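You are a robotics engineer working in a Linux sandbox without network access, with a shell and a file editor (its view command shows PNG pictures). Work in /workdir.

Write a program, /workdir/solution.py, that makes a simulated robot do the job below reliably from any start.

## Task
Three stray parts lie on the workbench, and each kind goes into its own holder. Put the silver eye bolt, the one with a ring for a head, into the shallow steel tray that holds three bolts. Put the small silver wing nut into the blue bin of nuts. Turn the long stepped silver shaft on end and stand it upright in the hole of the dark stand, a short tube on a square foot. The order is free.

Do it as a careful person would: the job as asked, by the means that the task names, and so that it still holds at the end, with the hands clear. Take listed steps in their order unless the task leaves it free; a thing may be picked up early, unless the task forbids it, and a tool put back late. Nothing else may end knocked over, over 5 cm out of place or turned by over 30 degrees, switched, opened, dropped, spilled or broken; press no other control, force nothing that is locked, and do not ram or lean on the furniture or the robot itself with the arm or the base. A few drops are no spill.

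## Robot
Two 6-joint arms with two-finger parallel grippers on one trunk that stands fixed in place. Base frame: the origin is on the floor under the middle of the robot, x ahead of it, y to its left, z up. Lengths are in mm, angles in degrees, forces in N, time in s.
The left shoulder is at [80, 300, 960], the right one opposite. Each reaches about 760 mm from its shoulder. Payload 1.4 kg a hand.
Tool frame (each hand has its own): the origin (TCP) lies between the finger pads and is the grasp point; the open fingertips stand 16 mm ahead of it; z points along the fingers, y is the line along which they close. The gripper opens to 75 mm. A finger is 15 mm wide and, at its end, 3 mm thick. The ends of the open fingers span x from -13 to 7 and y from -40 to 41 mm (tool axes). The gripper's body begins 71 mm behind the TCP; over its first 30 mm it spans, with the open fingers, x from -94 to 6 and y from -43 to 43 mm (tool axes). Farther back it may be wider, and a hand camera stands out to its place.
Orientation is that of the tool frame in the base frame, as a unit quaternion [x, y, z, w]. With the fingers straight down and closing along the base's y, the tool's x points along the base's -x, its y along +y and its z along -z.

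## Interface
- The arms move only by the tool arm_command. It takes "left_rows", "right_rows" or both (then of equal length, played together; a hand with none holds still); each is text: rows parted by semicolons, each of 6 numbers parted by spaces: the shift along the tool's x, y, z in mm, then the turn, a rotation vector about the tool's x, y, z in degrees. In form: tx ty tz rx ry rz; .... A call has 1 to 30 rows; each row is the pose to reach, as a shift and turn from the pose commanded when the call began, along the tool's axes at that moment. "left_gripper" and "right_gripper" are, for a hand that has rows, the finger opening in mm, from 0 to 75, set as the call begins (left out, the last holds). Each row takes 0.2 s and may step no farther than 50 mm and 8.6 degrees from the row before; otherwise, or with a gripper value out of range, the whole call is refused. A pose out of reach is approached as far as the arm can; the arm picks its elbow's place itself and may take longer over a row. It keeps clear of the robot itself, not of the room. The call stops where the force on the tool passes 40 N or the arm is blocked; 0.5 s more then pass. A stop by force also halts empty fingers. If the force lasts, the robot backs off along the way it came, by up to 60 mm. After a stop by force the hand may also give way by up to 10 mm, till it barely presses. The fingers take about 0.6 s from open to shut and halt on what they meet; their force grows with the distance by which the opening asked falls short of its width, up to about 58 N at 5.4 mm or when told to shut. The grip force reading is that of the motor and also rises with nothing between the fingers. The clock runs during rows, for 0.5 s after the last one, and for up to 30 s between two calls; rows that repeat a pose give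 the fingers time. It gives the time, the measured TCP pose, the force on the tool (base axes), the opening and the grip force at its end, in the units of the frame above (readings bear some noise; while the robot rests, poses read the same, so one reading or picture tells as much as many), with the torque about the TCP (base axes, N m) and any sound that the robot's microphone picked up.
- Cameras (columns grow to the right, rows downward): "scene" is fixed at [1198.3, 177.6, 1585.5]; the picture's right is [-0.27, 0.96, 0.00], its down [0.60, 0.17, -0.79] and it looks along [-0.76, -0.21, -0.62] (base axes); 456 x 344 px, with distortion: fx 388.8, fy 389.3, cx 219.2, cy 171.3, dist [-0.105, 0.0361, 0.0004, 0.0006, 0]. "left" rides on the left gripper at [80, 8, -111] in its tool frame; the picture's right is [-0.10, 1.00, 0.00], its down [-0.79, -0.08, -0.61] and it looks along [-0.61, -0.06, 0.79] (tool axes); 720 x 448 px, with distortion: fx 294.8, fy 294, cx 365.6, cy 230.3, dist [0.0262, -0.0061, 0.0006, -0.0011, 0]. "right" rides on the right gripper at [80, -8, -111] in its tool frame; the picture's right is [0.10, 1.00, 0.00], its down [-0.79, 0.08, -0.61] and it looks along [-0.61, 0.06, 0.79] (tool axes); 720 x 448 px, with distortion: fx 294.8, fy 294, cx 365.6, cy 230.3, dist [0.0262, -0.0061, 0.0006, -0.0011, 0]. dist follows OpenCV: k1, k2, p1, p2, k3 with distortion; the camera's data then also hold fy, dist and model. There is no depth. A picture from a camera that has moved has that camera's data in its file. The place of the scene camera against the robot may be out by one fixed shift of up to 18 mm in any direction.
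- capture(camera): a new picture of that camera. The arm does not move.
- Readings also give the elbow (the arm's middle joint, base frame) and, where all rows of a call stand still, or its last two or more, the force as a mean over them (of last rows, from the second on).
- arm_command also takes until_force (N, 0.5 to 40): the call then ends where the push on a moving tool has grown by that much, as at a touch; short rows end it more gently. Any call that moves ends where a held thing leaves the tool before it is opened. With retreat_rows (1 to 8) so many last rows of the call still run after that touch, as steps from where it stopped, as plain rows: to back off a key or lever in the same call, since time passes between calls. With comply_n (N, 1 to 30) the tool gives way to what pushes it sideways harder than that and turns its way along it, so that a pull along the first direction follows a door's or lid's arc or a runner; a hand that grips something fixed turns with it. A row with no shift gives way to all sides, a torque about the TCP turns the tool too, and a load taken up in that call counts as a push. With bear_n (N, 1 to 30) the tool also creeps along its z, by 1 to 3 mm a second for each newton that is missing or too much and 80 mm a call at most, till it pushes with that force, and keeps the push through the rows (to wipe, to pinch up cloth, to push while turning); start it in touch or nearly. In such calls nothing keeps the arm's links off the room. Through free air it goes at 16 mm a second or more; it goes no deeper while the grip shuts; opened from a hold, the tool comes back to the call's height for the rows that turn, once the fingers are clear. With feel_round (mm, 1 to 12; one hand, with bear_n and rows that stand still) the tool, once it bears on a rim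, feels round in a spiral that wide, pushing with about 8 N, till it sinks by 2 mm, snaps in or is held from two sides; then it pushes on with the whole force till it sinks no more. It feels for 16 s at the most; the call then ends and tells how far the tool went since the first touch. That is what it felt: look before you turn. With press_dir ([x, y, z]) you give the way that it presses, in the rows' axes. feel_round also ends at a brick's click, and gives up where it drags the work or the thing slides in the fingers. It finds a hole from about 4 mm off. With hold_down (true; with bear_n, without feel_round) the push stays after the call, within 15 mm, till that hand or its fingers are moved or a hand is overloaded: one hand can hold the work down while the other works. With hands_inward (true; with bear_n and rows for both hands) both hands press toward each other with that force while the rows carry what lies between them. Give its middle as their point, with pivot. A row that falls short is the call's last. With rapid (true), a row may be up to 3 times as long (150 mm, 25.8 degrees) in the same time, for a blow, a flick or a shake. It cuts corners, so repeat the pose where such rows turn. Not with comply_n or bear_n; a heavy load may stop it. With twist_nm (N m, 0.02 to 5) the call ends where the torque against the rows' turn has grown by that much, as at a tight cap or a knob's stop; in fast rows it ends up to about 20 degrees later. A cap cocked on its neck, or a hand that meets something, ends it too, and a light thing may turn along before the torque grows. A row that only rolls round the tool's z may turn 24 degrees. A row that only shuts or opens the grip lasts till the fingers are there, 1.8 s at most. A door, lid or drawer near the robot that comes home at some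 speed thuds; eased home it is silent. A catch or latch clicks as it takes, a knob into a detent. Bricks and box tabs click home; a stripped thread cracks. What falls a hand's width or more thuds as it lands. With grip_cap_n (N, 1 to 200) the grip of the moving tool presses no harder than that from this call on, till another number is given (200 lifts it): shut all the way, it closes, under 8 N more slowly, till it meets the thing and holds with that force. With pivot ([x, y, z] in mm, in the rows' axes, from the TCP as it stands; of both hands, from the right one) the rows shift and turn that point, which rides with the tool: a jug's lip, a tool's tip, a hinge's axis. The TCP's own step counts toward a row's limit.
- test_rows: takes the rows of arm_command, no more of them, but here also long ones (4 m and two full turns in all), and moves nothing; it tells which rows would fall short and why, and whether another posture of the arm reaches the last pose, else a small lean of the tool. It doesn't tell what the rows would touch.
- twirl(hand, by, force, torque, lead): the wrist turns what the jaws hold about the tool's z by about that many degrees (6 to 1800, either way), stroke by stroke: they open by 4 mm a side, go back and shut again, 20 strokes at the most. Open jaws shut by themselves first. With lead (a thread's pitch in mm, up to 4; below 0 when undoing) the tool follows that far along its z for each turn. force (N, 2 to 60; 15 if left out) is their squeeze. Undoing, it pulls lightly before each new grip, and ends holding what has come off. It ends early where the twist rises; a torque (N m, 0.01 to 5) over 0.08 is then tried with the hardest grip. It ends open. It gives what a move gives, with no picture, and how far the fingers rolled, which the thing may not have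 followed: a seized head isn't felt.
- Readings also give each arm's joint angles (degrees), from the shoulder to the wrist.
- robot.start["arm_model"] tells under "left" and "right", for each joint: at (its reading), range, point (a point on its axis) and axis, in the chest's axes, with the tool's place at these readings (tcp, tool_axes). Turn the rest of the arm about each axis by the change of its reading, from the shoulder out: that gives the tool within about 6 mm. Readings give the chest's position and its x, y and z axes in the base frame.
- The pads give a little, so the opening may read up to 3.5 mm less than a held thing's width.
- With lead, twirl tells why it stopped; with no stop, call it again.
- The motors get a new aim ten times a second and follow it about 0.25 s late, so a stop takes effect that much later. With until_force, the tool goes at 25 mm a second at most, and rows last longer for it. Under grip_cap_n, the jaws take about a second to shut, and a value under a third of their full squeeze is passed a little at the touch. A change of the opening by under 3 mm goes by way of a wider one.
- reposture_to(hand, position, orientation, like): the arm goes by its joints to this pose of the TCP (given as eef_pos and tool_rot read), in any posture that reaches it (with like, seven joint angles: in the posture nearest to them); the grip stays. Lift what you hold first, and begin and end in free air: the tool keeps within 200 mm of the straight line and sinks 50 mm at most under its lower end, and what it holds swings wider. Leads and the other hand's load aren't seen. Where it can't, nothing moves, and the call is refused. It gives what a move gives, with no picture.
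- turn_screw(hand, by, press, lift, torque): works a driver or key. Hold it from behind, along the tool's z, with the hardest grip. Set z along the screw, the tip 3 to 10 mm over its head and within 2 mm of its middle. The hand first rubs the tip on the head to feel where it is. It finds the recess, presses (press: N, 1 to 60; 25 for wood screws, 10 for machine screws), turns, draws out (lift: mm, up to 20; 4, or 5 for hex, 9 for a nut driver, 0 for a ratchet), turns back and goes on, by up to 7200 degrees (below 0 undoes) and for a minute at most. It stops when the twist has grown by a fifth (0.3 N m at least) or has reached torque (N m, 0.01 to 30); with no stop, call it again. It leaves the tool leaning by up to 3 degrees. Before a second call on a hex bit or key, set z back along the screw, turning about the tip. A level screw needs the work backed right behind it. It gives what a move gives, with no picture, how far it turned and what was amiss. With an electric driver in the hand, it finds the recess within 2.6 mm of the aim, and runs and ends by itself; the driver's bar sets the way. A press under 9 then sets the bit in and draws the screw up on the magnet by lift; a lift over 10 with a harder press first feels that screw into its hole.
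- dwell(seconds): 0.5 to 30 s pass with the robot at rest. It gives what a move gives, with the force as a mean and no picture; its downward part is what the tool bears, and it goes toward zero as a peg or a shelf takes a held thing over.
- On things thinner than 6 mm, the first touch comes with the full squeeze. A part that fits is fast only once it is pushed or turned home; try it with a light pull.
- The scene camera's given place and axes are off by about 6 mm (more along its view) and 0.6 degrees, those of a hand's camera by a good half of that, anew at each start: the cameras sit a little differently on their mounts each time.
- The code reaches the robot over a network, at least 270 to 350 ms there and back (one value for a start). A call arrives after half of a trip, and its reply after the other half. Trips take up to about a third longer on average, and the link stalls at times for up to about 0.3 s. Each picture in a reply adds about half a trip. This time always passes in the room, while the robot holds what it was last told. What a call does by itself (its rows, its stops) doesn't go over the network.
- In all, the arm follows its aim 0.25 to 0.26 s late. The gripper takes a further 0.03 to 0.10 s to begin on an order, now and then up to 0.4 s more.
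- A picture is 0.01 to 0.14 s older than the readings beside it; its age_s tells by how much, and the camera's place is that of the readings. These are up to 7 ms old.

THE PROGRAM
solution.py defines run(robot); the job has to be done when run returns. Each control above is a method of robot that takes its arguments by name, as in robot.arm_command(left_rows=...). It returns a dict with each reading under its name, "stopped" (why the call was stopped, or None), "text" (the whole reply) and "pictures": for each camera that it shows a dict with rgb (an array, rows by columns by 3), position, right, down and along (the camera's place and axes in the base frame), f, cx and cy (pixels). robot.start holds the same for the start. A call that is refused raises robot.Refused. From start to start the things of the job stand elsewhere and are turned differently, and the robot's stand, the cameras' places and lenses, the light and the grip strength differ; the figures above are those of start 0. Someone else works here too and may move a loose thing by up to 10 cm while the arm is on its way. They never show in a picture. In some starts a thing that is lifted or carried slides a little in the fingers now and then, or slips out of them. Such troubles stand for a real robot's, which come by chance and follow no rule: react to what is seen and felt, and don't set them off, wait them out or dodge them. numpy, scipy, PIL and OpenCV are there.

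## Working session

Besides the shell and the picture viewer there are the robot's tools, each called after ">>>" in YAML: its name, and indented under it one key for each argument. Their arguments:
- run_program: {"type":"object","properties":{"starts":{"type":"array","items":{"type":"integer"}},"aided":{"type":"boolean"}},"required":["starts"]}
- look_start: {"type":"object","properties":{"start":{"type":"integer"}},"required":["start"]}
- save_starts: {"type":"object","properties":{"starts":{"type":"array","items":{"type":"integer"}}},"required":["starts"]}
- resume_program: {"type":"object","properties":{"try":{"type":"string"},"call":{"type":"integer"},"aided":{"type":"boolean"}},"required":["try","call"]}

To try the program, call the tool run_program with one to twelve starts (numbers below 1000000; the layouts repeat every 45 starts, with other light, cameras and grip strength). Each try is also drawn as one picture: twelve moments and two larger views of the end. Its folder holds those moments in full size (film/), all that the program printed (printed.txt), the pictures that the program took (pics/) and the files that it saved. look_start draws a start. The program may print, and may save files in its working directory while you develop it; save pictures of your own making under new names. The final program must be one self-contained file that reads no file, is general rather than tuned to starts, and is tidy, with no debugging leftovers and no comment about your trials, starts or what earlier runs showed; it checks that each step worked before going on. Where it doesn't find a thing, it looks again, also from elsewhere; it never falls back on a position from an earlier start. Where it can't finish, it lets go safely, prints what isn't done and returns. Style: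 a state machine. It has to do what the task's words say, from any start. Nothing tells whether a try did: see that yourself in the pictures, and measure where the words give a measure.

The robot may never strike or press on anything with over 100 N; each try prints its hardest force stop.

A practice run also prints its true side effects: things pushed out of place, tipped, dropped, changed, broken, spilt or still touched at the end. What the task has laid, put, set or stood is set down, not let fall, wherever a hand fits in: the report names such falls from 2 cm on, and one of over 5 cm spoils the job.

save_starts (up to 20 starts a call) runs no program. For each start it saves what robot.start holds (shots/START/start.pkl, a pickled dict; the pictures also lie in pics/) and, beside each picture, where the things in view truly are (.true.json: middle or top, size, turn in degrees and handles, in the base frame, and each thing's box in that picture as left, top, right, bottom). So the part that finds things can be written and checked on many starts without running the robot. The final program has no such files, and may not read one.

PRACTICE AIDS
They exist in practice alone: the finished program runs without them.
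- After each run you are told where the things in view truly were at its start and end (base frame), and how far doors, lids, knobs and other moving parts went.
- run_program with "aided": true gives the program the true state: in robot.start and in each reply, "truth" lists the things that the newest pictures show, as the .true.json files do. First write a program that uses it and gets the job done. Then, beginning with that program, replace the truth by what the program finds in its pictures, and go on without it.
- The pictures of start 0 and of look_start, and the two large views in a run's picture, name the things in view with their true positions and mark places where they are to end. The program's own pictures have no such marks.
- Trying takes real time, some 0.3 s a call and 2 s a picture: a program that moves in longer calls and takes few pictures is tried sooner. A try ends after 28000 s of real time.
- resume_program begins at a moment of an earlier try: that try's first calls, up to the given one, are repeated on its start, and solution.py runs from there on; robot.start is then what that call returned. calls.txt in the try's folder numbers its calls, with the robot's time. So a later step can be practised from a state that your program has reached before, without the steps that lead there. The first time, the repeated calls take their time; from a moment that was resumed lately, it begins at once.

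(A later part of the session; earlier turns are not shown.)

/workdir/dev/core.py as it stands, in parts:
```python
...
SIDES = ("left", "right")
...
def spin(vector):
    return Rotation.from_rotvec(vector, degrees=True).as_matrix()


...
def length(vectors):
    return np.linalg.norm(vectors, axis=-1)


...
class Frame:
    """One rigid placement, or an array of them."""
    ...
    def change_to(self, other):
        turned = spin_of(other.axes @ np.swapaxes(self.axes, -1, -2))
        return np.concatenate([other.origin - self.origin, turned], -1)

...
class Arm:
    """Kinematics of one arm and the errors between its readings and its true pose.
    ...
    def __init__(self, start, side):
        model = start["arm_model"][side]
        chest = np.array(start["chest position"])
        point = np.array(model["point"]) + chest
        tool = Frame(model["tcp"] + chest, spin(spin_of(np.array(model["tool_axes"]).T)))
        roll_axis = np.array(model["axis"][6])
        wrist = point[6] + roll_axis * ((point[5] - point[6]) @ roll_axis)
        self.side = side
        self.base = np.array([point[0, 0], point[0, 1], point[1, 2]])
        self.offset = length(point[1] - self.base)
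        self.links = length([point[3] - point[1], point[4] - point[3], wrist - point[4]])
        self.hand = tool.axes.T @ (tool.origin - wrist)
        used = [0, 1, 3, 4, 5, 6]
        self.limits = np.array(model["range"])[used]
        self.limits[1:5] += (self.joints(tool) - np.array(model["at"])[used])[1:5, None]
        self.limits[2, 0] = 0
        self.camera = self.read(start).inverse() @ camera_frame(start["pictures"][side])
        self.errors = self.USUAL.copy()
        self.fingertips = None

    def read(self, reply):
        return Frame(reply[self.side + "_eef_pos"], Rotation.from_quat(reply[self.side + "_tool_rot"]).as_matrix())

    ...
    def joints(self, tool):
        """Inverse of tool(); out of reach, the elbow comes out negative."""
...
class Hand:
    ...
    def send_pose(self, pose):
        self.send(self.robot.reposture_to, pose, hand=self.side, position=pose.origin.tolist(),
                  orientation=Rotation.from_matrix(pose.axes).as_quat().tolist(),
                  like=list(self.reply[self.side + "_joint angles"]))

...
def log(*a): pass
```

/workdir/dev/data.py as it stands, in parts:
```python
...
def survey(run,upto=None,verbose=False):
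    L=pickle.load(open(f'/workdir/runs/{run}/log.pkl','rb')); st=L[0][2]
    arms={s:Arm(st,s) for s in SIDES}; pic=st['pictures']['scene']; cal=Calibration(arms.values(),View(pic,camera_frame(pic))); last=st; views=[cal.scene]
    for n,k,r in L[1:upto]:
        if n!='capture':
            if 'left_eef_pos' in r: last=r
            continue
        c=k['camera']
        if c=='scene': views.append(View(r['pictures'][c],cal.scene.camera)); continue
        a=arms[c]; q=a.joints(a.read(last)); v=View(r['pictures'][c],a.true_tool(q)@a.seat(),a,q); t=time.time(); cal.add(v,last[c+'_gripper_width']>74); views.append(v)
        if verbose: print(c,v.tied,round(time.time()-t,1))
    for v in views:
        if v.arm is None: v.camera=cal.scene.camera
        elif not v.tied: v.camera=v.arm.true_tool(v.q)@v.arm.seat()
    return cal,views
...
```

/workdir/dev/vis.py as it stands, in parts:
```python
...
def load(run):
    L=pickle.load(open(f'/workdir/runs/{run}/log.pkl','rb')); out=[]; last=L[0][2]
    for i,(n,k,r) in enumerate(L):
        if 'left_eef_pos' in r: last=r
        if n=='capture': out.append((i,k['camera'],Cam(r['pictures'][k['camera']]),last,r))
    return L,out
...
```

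```bash
cd /workdir && cat > dev/st <<'E'
#!/bin/bash
# st RUN [regex]: decisions only
W=${W:-150} /workdir/dev/lg $1 | grep -E "^>|REFUSED|stopped|heard" | grep -vE "^> (near|touch|confirm|peek|place|drag|STATE (rise|survey|choose|approach|grasp|lift|lay|align))" | grep -E "${2:-.}"
E
chmod +x dev/st; dev/st 015_start11; echo; dev/lg 015_start32 | sed -n '/STATE plan shaft/,$p' | grep -vE "^> (near|touch|confirm)"
```

```text
> search bin <577.8 -235.1 860 y122 m0.52 v7>
> search stand <788.0 67.5 860 y74 m0.45 v9>
> search tray <618.4 193.0 860 y-0 m0.45 v8>
> search shaft <529.7 170.9 876 y-90 m0.32 v6>
> search eye bolt <511.2 54.7 864 y-1 m0.40 v6>
> search wing nut <586.6 124.0 867 y176 m0.30 v8>
> STATE plan eye bolt
> direct left [4.8 219.3 -18.3 0. 0. 39.3 -6.9 -110.6 -6.3 28.9 -12.4] 7.10
> width 6.20
> STATE carry eye bolt
> drop 10.33
> STATE check_box eye bolt
> lies in <665.4 181.5 866 y55 m0.26 v1> <627.7 201.1 866 y-77 m0.24 v1> <584.8 204.0 866 y-12 m0.20 v1> <618.8 201.4 866 y-81 m0.20 v1>
> STATE plan wing nut
> direct left None inf
> shift left None inf
> STATE plan shaft
> direct left None inf
> shift left [74.3 0.3 19.9 2.3 0. -14.5 -69.6 -2.5] 2.65
> width 25.10
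> STATE drag shaft
> STATE let_lie shaft
> lies <517.7 104.8 876 y-93 m0.29 v2>
> STATE plan shaft
> direct left [0.7 179.7 1.3 -5.6 2.6 167.7 14. ] 2.25
> width 32.80
> STATE raise_shaft shaft
> stand [168. 14.] 1.89
> STATE sight shaft
> hanging 0.30 [-3.1 0. -8.3 0.3 1.2 0. ]
> stand [168.3 8.6] 1.93
> over [-0.4 0.3 8. -0.2 -0.8 0.1] 0.33 [-0.5 0.2 1.9 -0. -0.4 -0. ]
> foot [-0.9 0.3 41.7]
> STATE insert shaft
> enter [-2.7 -0.2 32.5]
> down [0.7 0.5 22.8]
> STATE stand shaft
> STATE check_stand shaft
> standing 0.28 [1.4 0.7 0.1 -0.1 -0. -0. ]
> STATE finish None

> STATE plan shaft
#97 capture scene cpu 5.0
> direct left None inf
> shift left [69.3 0.3 18. 4.3 0. -21.7 -6.1 1. ] 2.09
> STATE approach shaft
#98 r n 17 {'g': 75.0} cpu 5.9 pos [383.4, -317.6, 1084.0] w 75.0 0.0
#99 l n 17 {'g': 75.0} pos [528.0, 137.1, 937.5] w 75.1 0.0
#100 capture left
> STATE grasp shaft
#101 l n 2 {'g': 42.0} cpu 3.1 pos [533.6, 130.5, 937.2] w 41.7 0.1
#102 l n 5 pos [534.8, 127.2, 908.7] w 41.7 0.0
#103 l n 3 pos [535.9, 123.3, 889.4] w 41.7 0.1
#104 l n 2 pos [535.8, 123.4, 889.2] w 41.7 0.0
#105 l n 5 pos [535.0, 121.6, 875.1] w 41.7 0.1 |shaft 529 180 876 y-90 t90
#106 l n 5 {'g': 0.0} pos [543.0, 119.4, 880.5] w 25.3 57.8 |shaft 524 181 876 y-2 t90
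> width 25.30
> STATE drag shaft
#107 l n 2 pos [544.9, 119.0, 881.2] w 25.2 58.0
#108 l n 7 pos [566.6, 109.5, 924.2] w 25.1 58.1 |shaft 522 181 877 y-4 t91
> drag [-51.8 6. -48.3 3.2 15.4 0.9]
#109 l n 5 pos [513.8, 117.4, 900.6] w 24.9 58.0 |shaft 486 183 876 y0 t90
> drag [1. -1.9 -24.7 0.7 9.8 1. ]
> STATE let_lie shaft
#110 l n 3 pos [492.8, 122.3, 879.6] w 24.9 57.8 |shaft 487 177 878 y-24 t93
#111 l n 5 {'g': 28.9} pos [492.1, 122.7, 879.0] w 28.9 0.0 left hand out of reach, approached as far as the arm can: row 1 (row 1: the arm can't take that pose from this
#112 l n 5 {'g': 42.0} pos [491.9, 122.3, 879.2] w 41.6 0.0 |shaft 490 176 877 y180 t90
#113 l n 10 pos [493.9, 127.1, 933.5] w 41.6 0.1 left hand out of reach, approached as far as the arm can: row 8 (row 8: joint 4 at its end (1 is at the shoulder); short 
#114 capture left
> peek left [535.7 45.5 945.7] 7.80
#115 l n 15 {'g': 75.0} cpu 3.0 pos [518.6, 120.3, 915.4] w 74.9 0.1 left hand out of reach, approached as far as the arm can: row 8 (row 8: joint 4 at its end (1 is at t
#116 capture left
> lies <512.9 160.0 876 y-92 m0.28 v2>
> STATE plan shaft
#117 capture scene cpu 3.5
> direct left [3.9 181.2 12.8 -10. 1.7 171.8 3.1] 205.05
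> shift left [61.4 -0.7 13.2 2.4 0. 8.2 2.8 1.7] 1.65
> STATE approach shaft
#118 l n 15 {'g': 75.0} cpu 9.5 pos [453.5, 145.4, 894.4] w 74.9 0.0 |bolt 566 199 868 y-109 t0 |shaft 483 205 876 y136 t90
#119 capture left
#120 capture scene
> peek left [562.1 163. 1013.1] 0.81
#121 l n 9 {'g': 75.0} pos [481.7, 238.4, 918.5] w 74.9 0.0 |shaft 483 205 876 y135 t90
#122 capture left
> peek left [552.5 137.6 1012.8] 1.61
#123 l n 6 {'g': 75.0} pos [481.9, 217.3, 931.6] w 74.9 0.1
#124 capture left
> search shaft <524.2 280.8 876 y165 m0.18 v1>
> STATE plan shaft
#125 capture scene cpu 4.4
#126 capture scene
> peek left [635.4 219.6 1011.8] 0.21
#127 l n 7 {'g': 75.0} pos [515.7, 307.8, 878.1] w 74.9 0.0
#128 capture left
> peek left [647.3 204.5 1021.6] 1.02
#129 l n 4 {'g': 75.0} pos [534.5, 306.8, 887.4] w 74.9 0.0
#130 capture left
> search tray <618.7 197.0 860 y168 m0.30 v3>
> direct left [0. 180.8 12.4 3.2 6.9 158.8 -2.8] 192.02
> shift left [-2.7 179.3 32.8 -0.4 4.3 33.1 18.2 71.1] 251.16
> STATE choose shaft
> STATE finish None
#131 l n 22 {'g': 75.0} cpu 7.3 pos [245.5, 309.0, 972.3] w 74.9 0.1
```

```bash
cd /workdir && dev/py - <<'E'
from data import *
L=pickle.load(open('/workdir/runs/015_start32/log.pkl','rb')); a=Arm(L[0][2],'left'); cmd=a.read(L[0][2])
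for i,(n,k,r) in enumerate(L):
    if 'left_rows' in k:
        row=np.array(k['left_rows'].split(';')[-1].split(),float); cmd=cmd@Frame(row[:3],spin(row[3:]))
        if i>97 and i<114: print(i,'cmd',cmd.origin,a.joints(cmd),'read',a.joints(a.read(r)),r['left_joint angles'],row,[l for l in r['text'].split('\n') if 'reach' in l])
E
```

```text
99 cmd [529.8 133.9 931.8] [-18.2  48.4  32.5  88.2  17.6  69.9] read [-18.   47.8  32.2  89.1  17.4  69.5] [18.0, 47.9, 0.0, 45.8, 75.4, 72.6, -69.5] [ -88.  -212.6  182.5   27.4   -3.6   92.3] []
101 cmd [533.6 128.8 932.5] [-18.6  50.6  28.3  90.1  17.6  69.4] read [-18.5  50.1  28.2  90.4  17.4  69.6] [18.5, 50.2, 0.0, 41.8, 76.7, 72.6, -69.5] [-5.   3.8  1.4  0.  -0.  -0.1] []
102 cmd [534.4 125.2 904.4] [-19.1  56.6  23.4  92.5  17.4  69. ] read [-18.9  56.   23.5  92.7  17.3  69.4] [18.9, 56.0, 0.0, 37.2, 78.9, 72.7, -69.3] [ 6.3 -1.4 27.6  3.2  1.3 -1. ] []
103 cmd [534.6 121.7 887. ] [-19.4  60.3  20.1  93.8  17.3  68.5] read [-19.3  60.1  20.2  93.8  17.2  69. ] [19.2, 60.3, 0.0, 33.5, 80.2, 72.7, -69.0] [ 2.4 -0.2 17.6  1.7  0.7 -0.6] []
104 cmd [533.8 121.7 887.8] [-19.5  60.2  20.2  93.9  17.4  68.4] read [-19.3  60.   20.4  93.6  17.2  68.9] [19.2, 60.3, 0.0, 33.5, 80.2, 72.7, -69.0] [-0.2 -0.8 -0.8  0.1  0.  -0.1] []
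105 cmd [534.3 119.8 871.9] [-19.6  64.4  15.7  96.   17.3  68.3] read [-19.4  64.5  14.8  96.7  17.4  68.4] [19.4, 64.7, 0.0, 28.2, 83.1, 72.7, -68.4] [ 3.2  0.8 15.8  1.6  0.7 -0.5] []
106 cmd [534.3 119.8 871.9] [-19.6  64.4  15.7  96.   17.3  68.3] read [-19.4  62.8  16.9  93.7  17.2  68.9] [19.4, 63.0, 0.0, 30.3, 80.1, 72.8, -69.0] [ 0.  0.  0.  0. -0. -0.] []
107 cmd [536.5 121.7 882. ] [-19.6  63.5  15.2  96.3  16.4  68.2] read [-19.5  64.3  13.8  95.3  16.8  68.9] [19.5, 64.5, 0.0, 27.1, 81.7, 73.1, -69.0] [ -1.3   1.8 -10.3  -1.3   0.4   0.2] []
108 cmd [515.7 115.8 882.8] [-21.2  54.1  32.9  87.6  16.   65.9] read [-20.3  50.5  32.   77.8  14.8  68.4] [20.3, 50.7, 0.0, 45.5, 64.3, 75.2, -68.4] [ -5.3 -21.    1.2  -0.2   0.2  -0.7] []
109 cmd [481.5 120.4 886.3] [-22.3  43.1  51.6  79.4  15.5  64.5] read [-21.8  41.6  51.8  72.8  14.   67. ] [21.8, 41.7, 0.0, 65.3, 59.2, 75.9, -67.0] [  4.7 -34.   -4.2  -0.2   0.3  -0.2] []
110 cmd [513.8 117.4 900.6] [-21.8  41.6  51.8  72.8  14.   67. ] read [-21.8  42.9  53.6  75.3  15.1  66.1] [21.7, 43.0, 0.0, 67.1, 61.7, 74.8, -66.2] [ -8.4  31.8 -13.2  -7.8  -1.8   4.1] []
111 cmd [513.8 117.4 900.6] [-21.8  41.6  51.8  72.8  14.   67. ] read [-21.7  43.1  53.5  75.6  15.3  66.3] [21.7, 43.1, 0.0, 67.2, 61.8, 74.7, -66.3] [ 0.  0.  0.  0. -0.  0.] ["left hand out of reach, approached as far as the arm can: row 1 (row 1: the arm can't take that pose from this posture; short by 0.0 mm and 6.0 degrees)"]
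112 cmd [513.8 117.4 900.6] [-21.8  41.6  51.8  72.8  14.   67. ] read [-21.8  43.1  53.4  75.6  15.3  66.3] [21.7, 43.1, 0.0, 67.1, 62.0, 74.7, -66.3] [ 0.  0.  0.  0.  0. -0.] []
113 cmd [488.5 130.6 949.3] [-20.9  41.6  39.9  90.8  15.5  67.1] read [-20.8  53.   23.3 101.7  16.3  66.4] [20.7, 53.2, 0.0, 36.7, 88.1, 73.7, -66.4] [ -3.3 -18.7 -53.1   5.8   1.1  -2.3] ['left hand out of reach, approached as far as the arm can: row 8 (row 8: joint 4 at its end (1 is at the shoulder); short by 6.0 mm and 0.0 degrees)']
```

```bash
cd /workdir && dev/py - <<'E'
from data import *
L=pickle.load(open('/workdir/runs/015_start32/log.pkl','rb'))
for i in range(105,112):
    n,k,r=L[i]; print(i,{a:b for a,b in k.items()}); print('   ',' / '.join(l for l in r['text'].split('\n') if not l.startswith(('right','chest'))), [ (t['centre'],t['tilt']) for t in r['truth'] if t['name']=='layshaft'])
E
sed -n '104,112p' runs/015_start32/calls.txt; ls runs/015_start32/film
```

```text
105 {'left_rows': '0.748 0.309 3.911 0.395 0.169 -0.132; 1.530 0.545 7.842 0.790 0.339 -0.263; 2.348 0.706 11.791 1.184 0.510 -0.394; 3.200 0.793 15.756 1.579 0.681 -0.525; 3.200 0.793 15.756 1.579 0.681 -0.525'}
    time: 307.5 / left_eef_pos: [535.0, 121.6, 875.1] / left_tool_rot: [0.689, 0.708, -0.123, 0.094] / left_wrist_force: [9.1, -1.5, 4.9] / left_torque: [-0.04, 0.13, -0.05] / left_gripper_width: 41.7 / left_grasp_force: 0.1 / left_joint angles: [19.4, 64.7, 0.0, 28.2, 83.1, 72.7, -68.4] / left_elbow: [305.5, 214.3, 1071.6] / left joints allow a turn about the tool's z of: [40.0, -10.0] [([529.0, 180.0, 876.0], 90)]
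106 {'left_rows': '0.000 0.000 0.000 0.000 -0.000 -0.000; 0.000 0.000 0.000 0.000 -0.000 -0.000; 0.000 0.000 0.000 0.000 -0.000 -0.000; 0.000 0.000 0.000 0.000 -0.000 -0.000; 0.000 0.000 0.000 0.000 -0.000 -0.000', 'left_gripper': 0.0}
    time: 309.5 / left_eef_pos: [543.0, 119.4, 880.5] / left_tool_rot: [0.694, 0.702, -0.112, 0.114] / left_wrist_force: [-2.5, 1.2, 1.9] / left_mean force: [2.52, -0.42, 2.53] / left_torque: [0.0, 0.0, -0.13] / left_gripper_width: 25.3 / left_grasp_force: 57.8 / left_joint angles: [19.4, 63.0, 0.0, 30.3, 80.1, 72.8, -69.0] / left_elbow: [301.1, 214.1, 1081.6] / left joints allow a turn about the tool's z of: [40.0, -10.0] [([524.0, 181.0, 876.0], 90)]
107 {'left_rows': '-1.300 1.769 -10.300 -1.271 0.414 0.237; -1.300 1.769 -10.300 -1.271 0.414 0.237'}
    time: 310.8 / left_eef_pos: [544.9, 119.0, 881.2] / left_tool_rot: [0.695, 0.702, -0.109, 0.113] / left_wrist_force: [10.8, -3.4, 4.1] / left_torque: [0.11, 0.13, -0.14] / left_gripper_width: 25.2 / left_grasp_force: 58.0 / left_joint angles: [19.5, 64.5, 0.0, 27.1, 81.7, 73.1, -69.0] / left_elbow: [303.3, 215.3, 1074.6] / left joints allow a turn about the tool's z of: [40.0, -10.0] [([524.0, 181.0, 876.0], 90)]
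108 {'left_rows': '-1.313 -2.774 -0.008 -0.029 0.039 -0.116; -2.458 -5.844 0.071 -0.058 0.078 -0.232; -3.432 -9.207 0.236 -0.086 0.116 -0.349; -4.230 -12.859 0.487 -0.114 0.154 -0.466; -4.850 -16.797 0.825 -0.141 0.191 -0.583; -5.290 -21.015 1.249 -0.168 0.228 -0.700; -5.290 -21.015 1.249 -0.168 0.228 -0.700'}
    time: 313.0 / left_eef_pos: [566.6, 109.5, 924.2] / left_tool_rot: [0.699, 0.683, -0.047, 0.206] / left_wrist_force: [-2.1, 3.0, 3.2] / left_torque: [-0.04, -0.02, -0.23] / left_gripper_width: 25.1 / left_grasp_force: 58.1 / left_joint angles: [20.3, 50.7, 0.0, 45.5, 64.3, 75.2, -68.4] / left_elbow: [268.4, 220.8, 1124.5] / left joints allow a turn about the tool's z of: [50.0, -40.0] [([522.0, 181.0, 877.0], 91)]
109 {'left_rows': '0.470 -7.528 -1.461 -0.046 0.085 -0.058; 1.412 -15.722 -2.651 -0.094 0.170 -0.117; 2.834 -24.561 -3.558 -0.142 0.253 -0.175; 4.739 -34.021 -4.174 -0.191 0.336 -0.234; 4.739 -34.021 -4.174 -0.191 0.336 -0.234'}
    time: 314.8 / left_eef_pos: [513.8, 117.4, 900.6] / left_tool_rot: [0.7, 0.694, -0.066, 0.157] / left_wrist_force: [-3.5, 2.3, 1.4] / left_torque: [0.01, -0.17, -0.13] / left_gripper_width: 24.9 / left_grasp_force: 58.0 / left_joint angles: [21.8, 41.7, 0.0, 65.3, 59.2, 75.9, -67.0] / left_elbow: [242.1, 226.7, 1155.9] / left joints allow a turn about the tool's z of: [50.0, -190.0] [([486.0, 183.0, 876.0], 90)]
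110 {'left_rows': '-4.097 15.980 -5.930 -3.889 -0.937 2.064; -8.381 31.780 -13.184 -7.814 -1.779 4.075; -8.381 31.780 -13.184 -7.814 -1.779 4.075'}
    time: 316.3 / left_eef_pos: [492.8, 122.3, 879.6] / left_tool_rot: [0.693, 0.705, -0.095, 0.115] / left_wrist_force: [-6.8, 1.1, -7.1] / left_torque: [-0.12, 0.09, 0.13] / left_gripper_width: 24.9 / left_grasp_force: 57.8 / left_joint angles: [21.7, 43.0, 0.0, 67.1, 61.7, 74.8, -66.2] / left_elbow: [243.8, 229.1, 1152.9] / left joints allow a turn about the tool's z of: [50.0, -190.0] [([487.0, 177.0, 878.0], 93)]
111 {'left_rows': '0.000 0.000 0.000 0.000 -0.000 0.000; 0.000 0.000 0.000 0.000 -0.000 0.000; 0.000 0.000 0.000 0.000 -0.000 0.000; 0.000 0.000 0.000 0.000 -0.000 0.000; 0.000 0.000 0.000 0.000 -0.000 0.000', 'left_gripper': 28.9}
    time: 317.9 / left_eef_pos: [492.1, 122.7, 879.0] / left_tool_rot: [0.694, 0.705, -0.097, 0.113] / left_wrist_force: [-1.6, 0.8, -0.9] / left_mean force: [-0.09, -0.04, -0.19] / left_torque: [-0.01, 0.01, -0.01] / left_gripper_width: 28.9 / left_grasp_force: 0.0 / left_joint angles: [21.7, 43.1, 0.0, 67.2, 61.8, 74.7, -66.3] / left_elbow: [243.8, 229.1, 1152.9] / left hand out of reach, approached as far as the arm can: row 1 (row 1: the arm can't take that pose from this posture; short by 0.0 mm and 6.0 degrees) / left joints allow a turn about the tool's z of: [50.0, -190.0] [([488.0, 176.0, 876.0], 90)]
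104 305.6 s arm_command
105 307.5 s arm_command
106 309.5 s arm_command
107 310.8 s arm_command
108 313.0 s arm_command
109 314.8 s arm_command
110 316.3 s arm_command
111 317.9 s arm_command
112 319.9 s arm_command
00_0s.png
01_23s.png
02_54s.png
03_83s.png
04_108s.png
05_148s.png
06_182s.png
07_217s.png
08_256s.png
09_297s.png
10_359s.png
11_379s.png
```

```bash
cd /workdir && cat > dev/sync.py <<'E'
from data import *
for run in sys.argv[1:]:
    L=pickle.load(open(f'/workdir/runs/{run}/log.pkl','rb')); print(run)
    for side in SIDES:
        a=Arm(L[0][2],side); cmd=a.read(L[0][2]); bad=False
        for i,(n,k,r) in enumerate(L):
            if side+'_rows' in k:
                row=np.array(k[side+'_rows'].split(';')[-1].split(),float); cmd=cmd@Frame(row[:3],spin(row[3:]))
            elif n=='reposture_to' and k['hand']==side: cmd=Frame(k['position'],Rotation.from_quat(k['orientation']).as_matrix())
            else: continue
            d=a.read(r).change_to(cmd); w=r[side+'_gripper_width']; msg=[l[:150] for l in r['text'].split('\n') if 'reach' in l]
            now=(length(d[:3])>14 and not 31<w<34) or bool(msg)
            if now and not bad: print(' ',side,i,d,'q',a.joints(cmd),'F',r[side+'_wrist_force'],'w',w,msg)
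            bad=now
E
dev/py dev/sync.py 015_start{3,11,17,19,26,32} 014_start{0,1} 009_start{0,1} | cut -c1-260
```

```text
015_start3
  left 42 [ 5.   0.3 13.9 -0.6 -1.6  0.3] q [-18.5  68.6  19.   47.6 -41.1 -76.6] F [0.6, -0.6, -1.6] w 6.6 []
  left 656 [-11.   -5.7   8.5  -0.6   1.8  -0.1] q [-21.1  53.3  37.7  65.9  22.8  56.6] F [9.0, -2.2, -1.7] w 25.5 []
  left 658 [-10.   -6.8   8.5  -0.9   1.8   0.3] q [-22.   49.5  44.8  62.3  22.4  55.6] F [11.7, -1.7, 0.1] w 25.5 []
  right 72 [ -3.1  -0.9 -15.6   0.1   1.6  -0.1] q [   0.2   64.1   23.8   74.6    9.9 -107.2] F [1.9, 0.2, 3.1] w 11.4 []
015_start11
  left 30 [ -1.7   1.9 -15.7   0.6   1.5  -0.2] q [-37.8  56.6  38.3  81.7 -18.2 106.4] F [1.3, -3.4, 5.3] w 39.9 []
  left 42 [ -6.1   0.5 -17.6  -0.2   2.5  -0.3] q [-15.   64.5  23.   69.9  -6.6 100.1] F [6.6, -2.0, 4.9] w 6.1 []
  left 61 [ -0.1 -15.2   4.1  -2.2  -0.6  -0.7] q [-29.5  59.6  22.7  86.   15.3  64.3] F [-4.2, 5.2, -1.3] w 24.7 []
  left 152 [-5.4  2.1 30.5 -1.  -2.8 -0. ] q [-17.1  68.8  19.5 -18.8  -0.7   2.6] F [8.7, -2.9, -2.4] w 74.5 []
015_start17
  left 38 [ 3.1 -3.4 18.  -1.2 -2.3  0.2] q [-29.7  50.5  33.5  73.7 -28.  -50.8] F [-3.6, 4.0, -3.8] w 6.2 []
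  left 77 [ -6.7  -6.9 -12.2  -0.2   1.5  -1.2] q [-9.3 70.7 21.7 29.2 72.9 99. ] F [7.6, 0.0, 2.3] w 75.0 []
  left 151 [ -1.1   0.2 -14.8   0.4   0.7   0. ] q [-45.2  76.5  25.6  -5.5 -22.1 -88.5] F [-5.1, 4.0, 1.5] w 75.1 []
  left 177 [ -0.6  -4.8 -13.6   1.1   0.9  -0.6] q [-49.5  61.3  28.   -0.4 -17.5  92.7] F [1.3, -0.2, 2.5] w 75.1 []
  left 206 [-14.1  -4.9   5.4  -0.1   2.6   0.1] q [-16.8  50.8  39.5  88.3  10.7  71.2] F [-3.4, 3.0, -4.9] w 24.9 []
  right 26 [ -7.6   4.5 -18.9  -0.2   3.7   0.6] q [10.7 24.9 84.8  6.3 -5.5 79.9] F [6.1, -0.3, 3.9] w 74.7 []
  right 57 [ -9.1   2.3 -15.4  -0.6   3.2   0.6] q [12.8 28.6 72.  25.1 -3.4 71.8] F [5.1, 0.1, 3.1] w 75.1 []
  right 82 [ 18.2   6.7 -79.6  -2.5   7.7  -0.1] q [19.5 41.2 26.5 75.  18.9 25.9] F [-5.7, -2.3, -0.5] w 11.4 ['right hand out of reach, approached as far as the arm can: row 27 (row 27: the arm would meet the other arm; short by 8.0 mm and 1.0 degrees)']
015_start19
  left 80 [ -2.2   1.9 -16.7   0.1   1.6   0.2] q [ -5.8  63.6  23.9  65.5 -21.9 -73.5] F [9.1, -2.3, 6.5] w 6.3 []
  left 154 [-13.1  -3.6   5.4   0.3   1.9   0.9] q [-22.1  46.1  47.   83.8   9.8  67.1] F [6.4, -0.2, -0.7] w 25.0 []
015_start26
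  left 32 [ -3.9   0.6 -14.   -0.    2.3  -0.3] q [-36.4  64.5  23.   82.7 -22.1 107.8] F [2.8, -3.2, 4.8] w 6.4 []
  left 42 [ -2.5   2.8 -13.9   0.2   1.5   0.1] q [-13.7  65.4  22.2  56.9  -5.5  95. ] F [2.7, -0.4, 3.0] w 6.3 []
  left 156 [ -0.1  -2.4 -14.6   0.8   0.9   0.1] q [ -51.8   75.2   20.1    1.6  -54.7 -110.3] F [0.7, -1.7, 1.9] w 75.0 []
  left 165 [ -5.7  -8.1 -11.6   0.5   0.7  -1. ] q [-49.6  74.8  21.4  -6.7 -37.5 -86.9] F [-8.5, 12.6, 1.5] w 75.0 []
  left 168 [-0.7  2.6 14.8 -0.5 -1.4 -0.1] q [-26.4  68.4  22.7 -10.7  42.   66.3] F [13.9, -6.9, -0.9] w 75.0 []
  left 210 [ -0.6 -15.3  10.2  -2.7  -0.8  -1.3] q [-26.4  60.7  19.7  78.2  24.2  67.8] F [9.0, -2.1, 1.7] w 25.2 []
  right 55 [ -7.8   3.2 -16.6   0.3   3.8   0.3] q [  3.2  32.9  70.7  15.1 -21.1  72.7] F [4.9, -0.3, 2.6] w 74.9 []
  right 91 [ -2.1   2.5 -20.9  -0.2   2.2   0.4] q [  7.8  65.4  23.1  36.2 -26.8 -51.5] F [-14.3, -1.9, -0.1] w 11.3 []
  right 176 [ -5.1   5.4 -19.2   0.4   2.5   0.7] q [ -2.7  60.2  25.4  57.7  -6.4 -12.8] F [-3.7, -0.4, 2.6] w 11.4 []
015_start32
  left 30 [ -1.8  -0.8 -16.5  -0.2   1.9  -0.2] q [-34.   62.4  27.2  92.  -12.3 109.6] F [-2.8, 2.0, 2.8] w 40.0 []
  left 41 [ -5.5   3.4 -18.1   0.4   2.4   0.2] q [-11.2  64.9  22.4  70.8   3.6  98.2] F [1.1, 0.3, 2.8] w 6.3 []
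  left 57 [ -4.6  -0.2 -15.7   0.1   2.3  -0.1] q [ -3.9  60.1  26.2  88.4   7.4 -76.7] F [-2.2, -0.6, 4.1] w 6.3 []
  left 108 [-50.9   6.3 -41.4   3.6  14.5   1.3] q [-21.2  54.1  32.9  87.6  16.   65.9] F [-2.1, 3.0, 3.2] w 25.1 []
014_start0
  left 34 [  0.7 -13.2   5.6  -1.5  -1.2  -0.9] q [-25.   60.2  21.2  91.9  14.9  64.9] F [-4.8, 5.3, -2.0] w 24.8 []
014_start1
  left 31 [-3.2 12.7  5.6  1.6  0.1  1.2] q [-13.2  39.2  58.5  75.   14.7  79.5] F [6.2, -3.8, 0.0] w 24.8 []
009_start0
  left 115 [-13.7   4.1   6.9   1.    2.4   1.8] q [-19.5  49.1  41.2  88.4   7.5  67.5] F [8.3, -2.3, -0.9] w 25.6 []
  left 145 [  3.6  -0.5 128.6  -7.6 -20.5  -0.1] q [-19.9  45.3  51.3 -22.2 -15.1  -0.6] F [0.0, -0.1, 1.0] w 75.2 ["left hand out of reach, approached as far as the arm can: row 1 (row 1: the arm can't take that pose from this posture; short by 0.0 mm and 4.0
009_start1
  left 87 [-15.1  -0.5   4.7   0.2   2.6   1.6] q [-22.2  50.2  38.2  84.6  12.   61. ] F [8.5, -1.7, 0.1] w 25.0 []
  left 108 [-14.8   3.9   4.4   0.9   2.8   1.7] q [-23.7  47.7  42.5  82.4  11.9  58.4] F [8.6, -2.7, -0.8] w 24.9 []
  left 125 [-11.5   1.8   9.4   0.6   1.8   1.6] q [-25.   52.4  34.6  86.7   9.6  57.8] F [9.4, -3.0, -0.2] w 25.5 []
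  left 145 [ -9.8  -0.4 191.2 -15.2 -27.4  -0.3] q [-29.   59.4  21.  -13.7 -38.3  -0.9] F [-0.8, -1.3, 0.2] w 74.3 []
```

```bash
cd /workdir && ls && wc -l src/*.py && cat src/00_head.py src/10_geometry.py src/20_arm.py
```

```text
build.py
dev
pics
runs
shots
solution.py
src
start0
view1.py
view2.py
   21 src/00_head.py
   87 src/10_geometry.py
  123 src/20_arm.py
  149 src/25_shapes.py
  250 src/30_views.py
  252 src/40_things.py
  302 src/50_plan.py
  142 src/60_motion.py
   86 src/65_world.py
  561 src/70_job.py
 1973 total
"""Puts an eye bolt into its tray, a wing nut into its bin and a shaft into its stand.

Every picture is registered on the grain of the bench top. That gives the true place of its
camera and, picture by picture, calibrates the arms. Things are found by fitting their shapes to
the pictures, moves are planned against those shapes, and a state machine (class Job) leads each
part from the search to the final check. Lengths are in mm and angles in degrees.
"""
import copy
import itertools
from dataclasses import dataclass, replace
from functools import cached_property, lru_cache

import cv2
import numpy as np
from scipy.optimize import least_squares
from scipy.spatial.transform import Rotation

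BENCH = 860.0
AREA = (440, 900, -480, 480)
UP = np.array([0.0, 0.0, 1.0])
SIDES = ("left", "right")
# ---------------------------------------------------------------- geometry

def turn(axis, degrees):
    """Rotation matrices about coordinate axis 0, 1 or 2."""
    angle = np.radians(np.asarray(degrees, float))
    matrix = np.zeros(angle.shape + (3, 3))
    i, j = (axis + 1) % 3, (axis + 2) % 3
    matrix[..., axis, axis] = 1
    matrix[..., i, i] = matrix[..., j, j] = np.cos(angle)
    matrix[..., j, i] = np.sin(angle)
    matrix[..., i, j] = -np.sin(angle)
    return matrix


def spin(vector):
    return Rotation.from_rotvec(vector, degrees=True).as_matrix()


def spin_of(matrix):
    return Rotation.from_matrix(matrix).as_rotvec(degrees=True)


def length(vectors):
    return np.linalg.norm(vectors, axis=-1)


def table(*columns):
    """All combinations of the given values, one array for each column."""
    return [grid.ravel().astype(float) for grid in np.meshgrid(*columns, indexing="ij")]


def blur(image, sigma):
    return cv2.GaussianBlur(image, (0, 0), sigma)


class Frame:
    """One rigid placement, or an array of them."""

    def __init__(self, origin=(0, 0, 0), axes=np.eye(3)):
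        origin, axes = np.asarray(origin, float), np.asarray(axes, float)
        shape = np.broadcast_shapes(origin.shape[:-1], axes.shape[:-2])
        self.origin = np.broadcast_to(origin, shape + (3,))
        self.axes = np.broadcast_to(axes, shape + (3, 3))

    def __matmul__(self, other):
        return Frame(self.origin + (self.axes @ other.origin[..., None])[..., 0], self.axes @ other.axes)

    def __getitem__(self, index):
        return Frame(self.origin[index], self.axes[index])

    def inverse(self):
        axes = np.swapaxes(self.axes, -1, -2)
        return Frame(-(axes @ self.origin[..., None])[..., 0], axes)

    def place(self, points):
        return self.origin[..., None, :] + points @ np.swapaxes(self.axes, -1, -2)

    def shifted(self, shift):
        return Frame(self.origin + shift, self.axes)

    def nudged(self, change):
        """Shifted by change[:3] and turned about its own origin by change[3:], in base axes."""
        return Frame(self.origin + change[..., :3], spin(change[..., 3:]) @ self.axes)

    def change_to(self, other):
        turned = spin_of(other.axes @ np.swapaxes(self.axes, -1, -2))
        return np.concatenate([other.origin - self.origin, turned], -1)

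    @property
    def yaw(self):
        return np.degrees(np.arctan2(self.axes[..., 1, 0], self.axes[..., 0, 0]))


def on_bench(x, y, yaw, height=0.0):
    return Frame(np.stack(np.broadcast_arrays(x, y, BENCH + height), -1), turn(2, yaw))


def evolve(cost, tries, spread, rounds, keep=12, brood=25):
    """Minimises cost by varying the best of the tries less and less; gives the best and its cost."""
    random = np.random.default_rng(len(tries))
    costs = cost(tries)
    for shrink in 0.65 ** np.arange(rounds):
        best = np.argsort(costs)[:keep]
        young = np.repeat(tries[best], brood, 0)
        young = young + random.standard_normal(young.shape) * spread * shrink * random.uniform(0.2, 1.2, (len(young), 1))
        tries, costs = np.vstack([tries[best], young]), np.r_[costs[best], cost(young)]
    return tries[costs.argmin()], costs.min()
# ---------------------------------------------------------------- arm model

OPEN = 75.0
FINGER_DEPTHS = (1.5, 7, 14, 23, 34, 46, 60, 72)


def hand_balls():
    """The hand as balls in the tool's frame: x, y, z, radius, and the share of the opening in y."""
    balls = []
    for depth in FINGER_DEPTHS:
        radius = 1.5 + depth / 8
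        back = np.interp(depth, (0, 66, 76), (-8, -62, -94)) + radius
        for x in np.linspace(5.5 - radius, back, 2 + int((-radius - back) / max(9, 2 * radius))):
            balls += [(x, side * radius, 16 - depth, radius, side / 2) for side in (1, -1)]
    balls += [(1, side * (depth / 4 - 2), 16 - depth, 5, side / 2) for depth in range(36, 77, 8) for side in (1, -1)]
    balls += [(x, y, -86, 16, 0) for x in (-83, -57, -31, -5) for y in (-31, 0, 31)]
    balls += [(-44, 0, z, 31, 0) for z in (-118, -145, -175)]
    balls += [(x, 0, -121, 7, 0) for x in range(0, 75, 12)]
    return np.array(balls)


class Arm:
    """Kinematics of one arm and the errors between its readings and its true pose.

    Joint vectors hold azimuth, shoulder, elbow, wrist pitch, wrist side and roll. The errors are
    six joint offsets, three sags under gravity, a shift of the base and the camera's seat.
    """

    USUAL = np.r_[np.zeros(6), 0.7, 0.3, 0.25, np.zeros(9)]
    SPREAD = np.r_[0.4, 0.5, 0.5, 2, 2, 2, 0.25, 0.2, 0.15, 2, 2, 2, 3.5, 3.5, 3.5, 0.3, 0.3, 0.3]
    HAND = hand_balls()

    def __init__(self, start, side):
        model = start["arm_model"][side]
        chest = np.array(start["chest position"])
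        point = np.array(model["point"]) + chest
        tool = Frame(model["tcp"] + chest, spin(spin_of(np.array(model["tool_axes"]).T)))
        roll_axis = np.array(model["axis"][6])
        wrist = point[6] + roll_axis * ((point[5] - point[6]) @ roll_axis)
        self.side = side
        self.base = np.array([point[0, 0], point[0, 1], point[1, 2]])
        self.offset = length(point[1] - self.base)
        self.links = length([point[3] - point[1], point[4] - point[3], wrist - point[4]])
        self.hand = tool.axes.T @ (tool.origin - wrist)
        used = [0, 1, 3, 4, 5, 6]
        self.limits = np.array(model["range"])[used]
        self.limits[1:5] += (self.joints(tool) - np.array(model["at"])[used])[1:5, None]
        self.limits[2, 0] = 0
        self.camera = self.read(start).inverse() @ camera_frame(start["pictures"][side])
        self.errors = self.USUAL.copy()
        self.fingertips = None

    def read(self, reply):
        return Frame(reply[self.side + "_eef_pos"], Rotation.from_quat(reply[self.side + "_tool_rot"]).as_matrix())

    def chain(self, q):
        """Elbow, pitch joint and wrist as points, and the axes of the wrist's first link."""
        lean = np.cumsum(q[..., 1:4], -1)
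        out = self.offset + np.cumsum(np.sin(np.radians(lean)) * self.links, -1)
        up = np.cumsum(np.cos(np.radians(lean)) * self.links, -1)
        azimuth = np.radians(q[..., :1])
        points = self.base + np.stack([out * np.cos(azimuth), out * np.sin(azimuth), up], -1)
        return points, turn(2, q[..., 0]) @ turn(1, lean[..., 2])

    def tool(self, q):
        points, axes = self.chain(q)
        return Frame(points[..., 2, :], axes @ turn(0, q[..., 4]) @ turn(2, q[..., 5])) @ Frame(self.hand)

    def joints(self, tool):
        """Inverse of tool(); out of reach, the elbow comes out negative."""
        wrist = tool.origin - tool.axes @ self.hand - self.base
        azimuth = np.arctan2(wrist[..., 1], wrist[..., 0])
        local = turn(2, -np.degrees(azimuth)) @ tool.axes
        lean = np.arctan2(local[..., 0, 2], local[..., 2, 2]) % (2 * np.pi)
        side = -np.arcsin(np.clip(local[..., 1, 2], -1, 1))
        roll = np.arctan2(local[..., 1, 0], local[..., 1, 1])
        upper, fore, last = self.links
        out = length(wrist[..., :2]) - self.offset - last * np.sin(lean)
        up = wrist[..., 2] - last * np.cos(lean)
        cosine = (out ** 2 + up ** 2 - upper ** 2 - fore ** 2) / (2 * upper * fore)
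        elbow = np.arccos(np.clip(cosine, -1, 1)) - np.sqrt(2 * np.maximum(cosine - 1, 0))
        shoulder = np.arctan2(out, up) - np.arctan2(fore * np.sin(elbow), upper + fore * np.cos(elbow))
        return np.degrees(np.stack([azimuth, shoulder, elbow, lean - shoulder - elbow, side, roll], -1))

    @staticmethod
    def bend(q, errors):
        lever = np.sin(np.radians(np.cumsum(q[..., 1:4], -1)))
        moment = lever @ np.array([[0.6, 0, 0], [0.5, 1, 0], [0.15, 0.3, 1]])
        bend = np.zeros(np.shape(q)) + errors[:6]
        bend[..., 1:4] += moment * errors[6:9]
        return bend

    def true_tool(self, q, errors=None):
        errors = self.errors if errors is None else errors
        return self.tool(q + self.bend(q, errors)).shifted(errors[9:12])

    def true_joints(self, tool):
        """The joint readings at which the tool truly has that pose."""
        q = self.joints(tool.shifted(-self.errors[9:12]))
        return q - self.bend(q, self.errors)

    def seat(self, errors=None):
        return self.camera.nudged((self.errors if errors is None else errors)[12:])

    def slack(self, q):
        """Degrees to the nearest joint limit; the elbow counts a third, as it gives little reach."""
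        room = np.minimum(q - self.limits[:, 0], self.limits[:, 1] - q)
        room[..., 2] /= 3
        return room.min(-1)

    def balls(self, tool, opening, held=None):
        """The hand, its camera, the arm and what it holds at these true poses, as middles and radii of balls."""
        q = self.joints(tool)
        joints, axes = self.chain(q)
        hand = self.HAND[:, :3] + np.outer(self.HAND[:, 4], (0, opening, 0))
        camera = self.camera.origin + (7, 0, -9)
        motors = Frame(joints[..., 2, :], axes).place(np.array([(-68.0, 0, -4), (-45, 0, -50), (0, 0, -74)]))
        share = np.linspace(0, 1, 7)[:, None]
        shoulder = np.broadcast_to(self.base, joints[..., :1, :].shape)
        links = [joints[..., :1, :] * (1 - share) + end * share for end in (joints[..., 1:2, :], shoulder)]
        load, load_radii = (np.zeros((0, 3)), []) if held is None else held.balls
        middles = np.concatenate([tool.place(np.vstack([hand, camera, load])), motors, *links], -2)
        return middles, np.r_[self.HAND[:, 3], 17, load_radii, 38, 30, 40, np.full(14, 38)]
```

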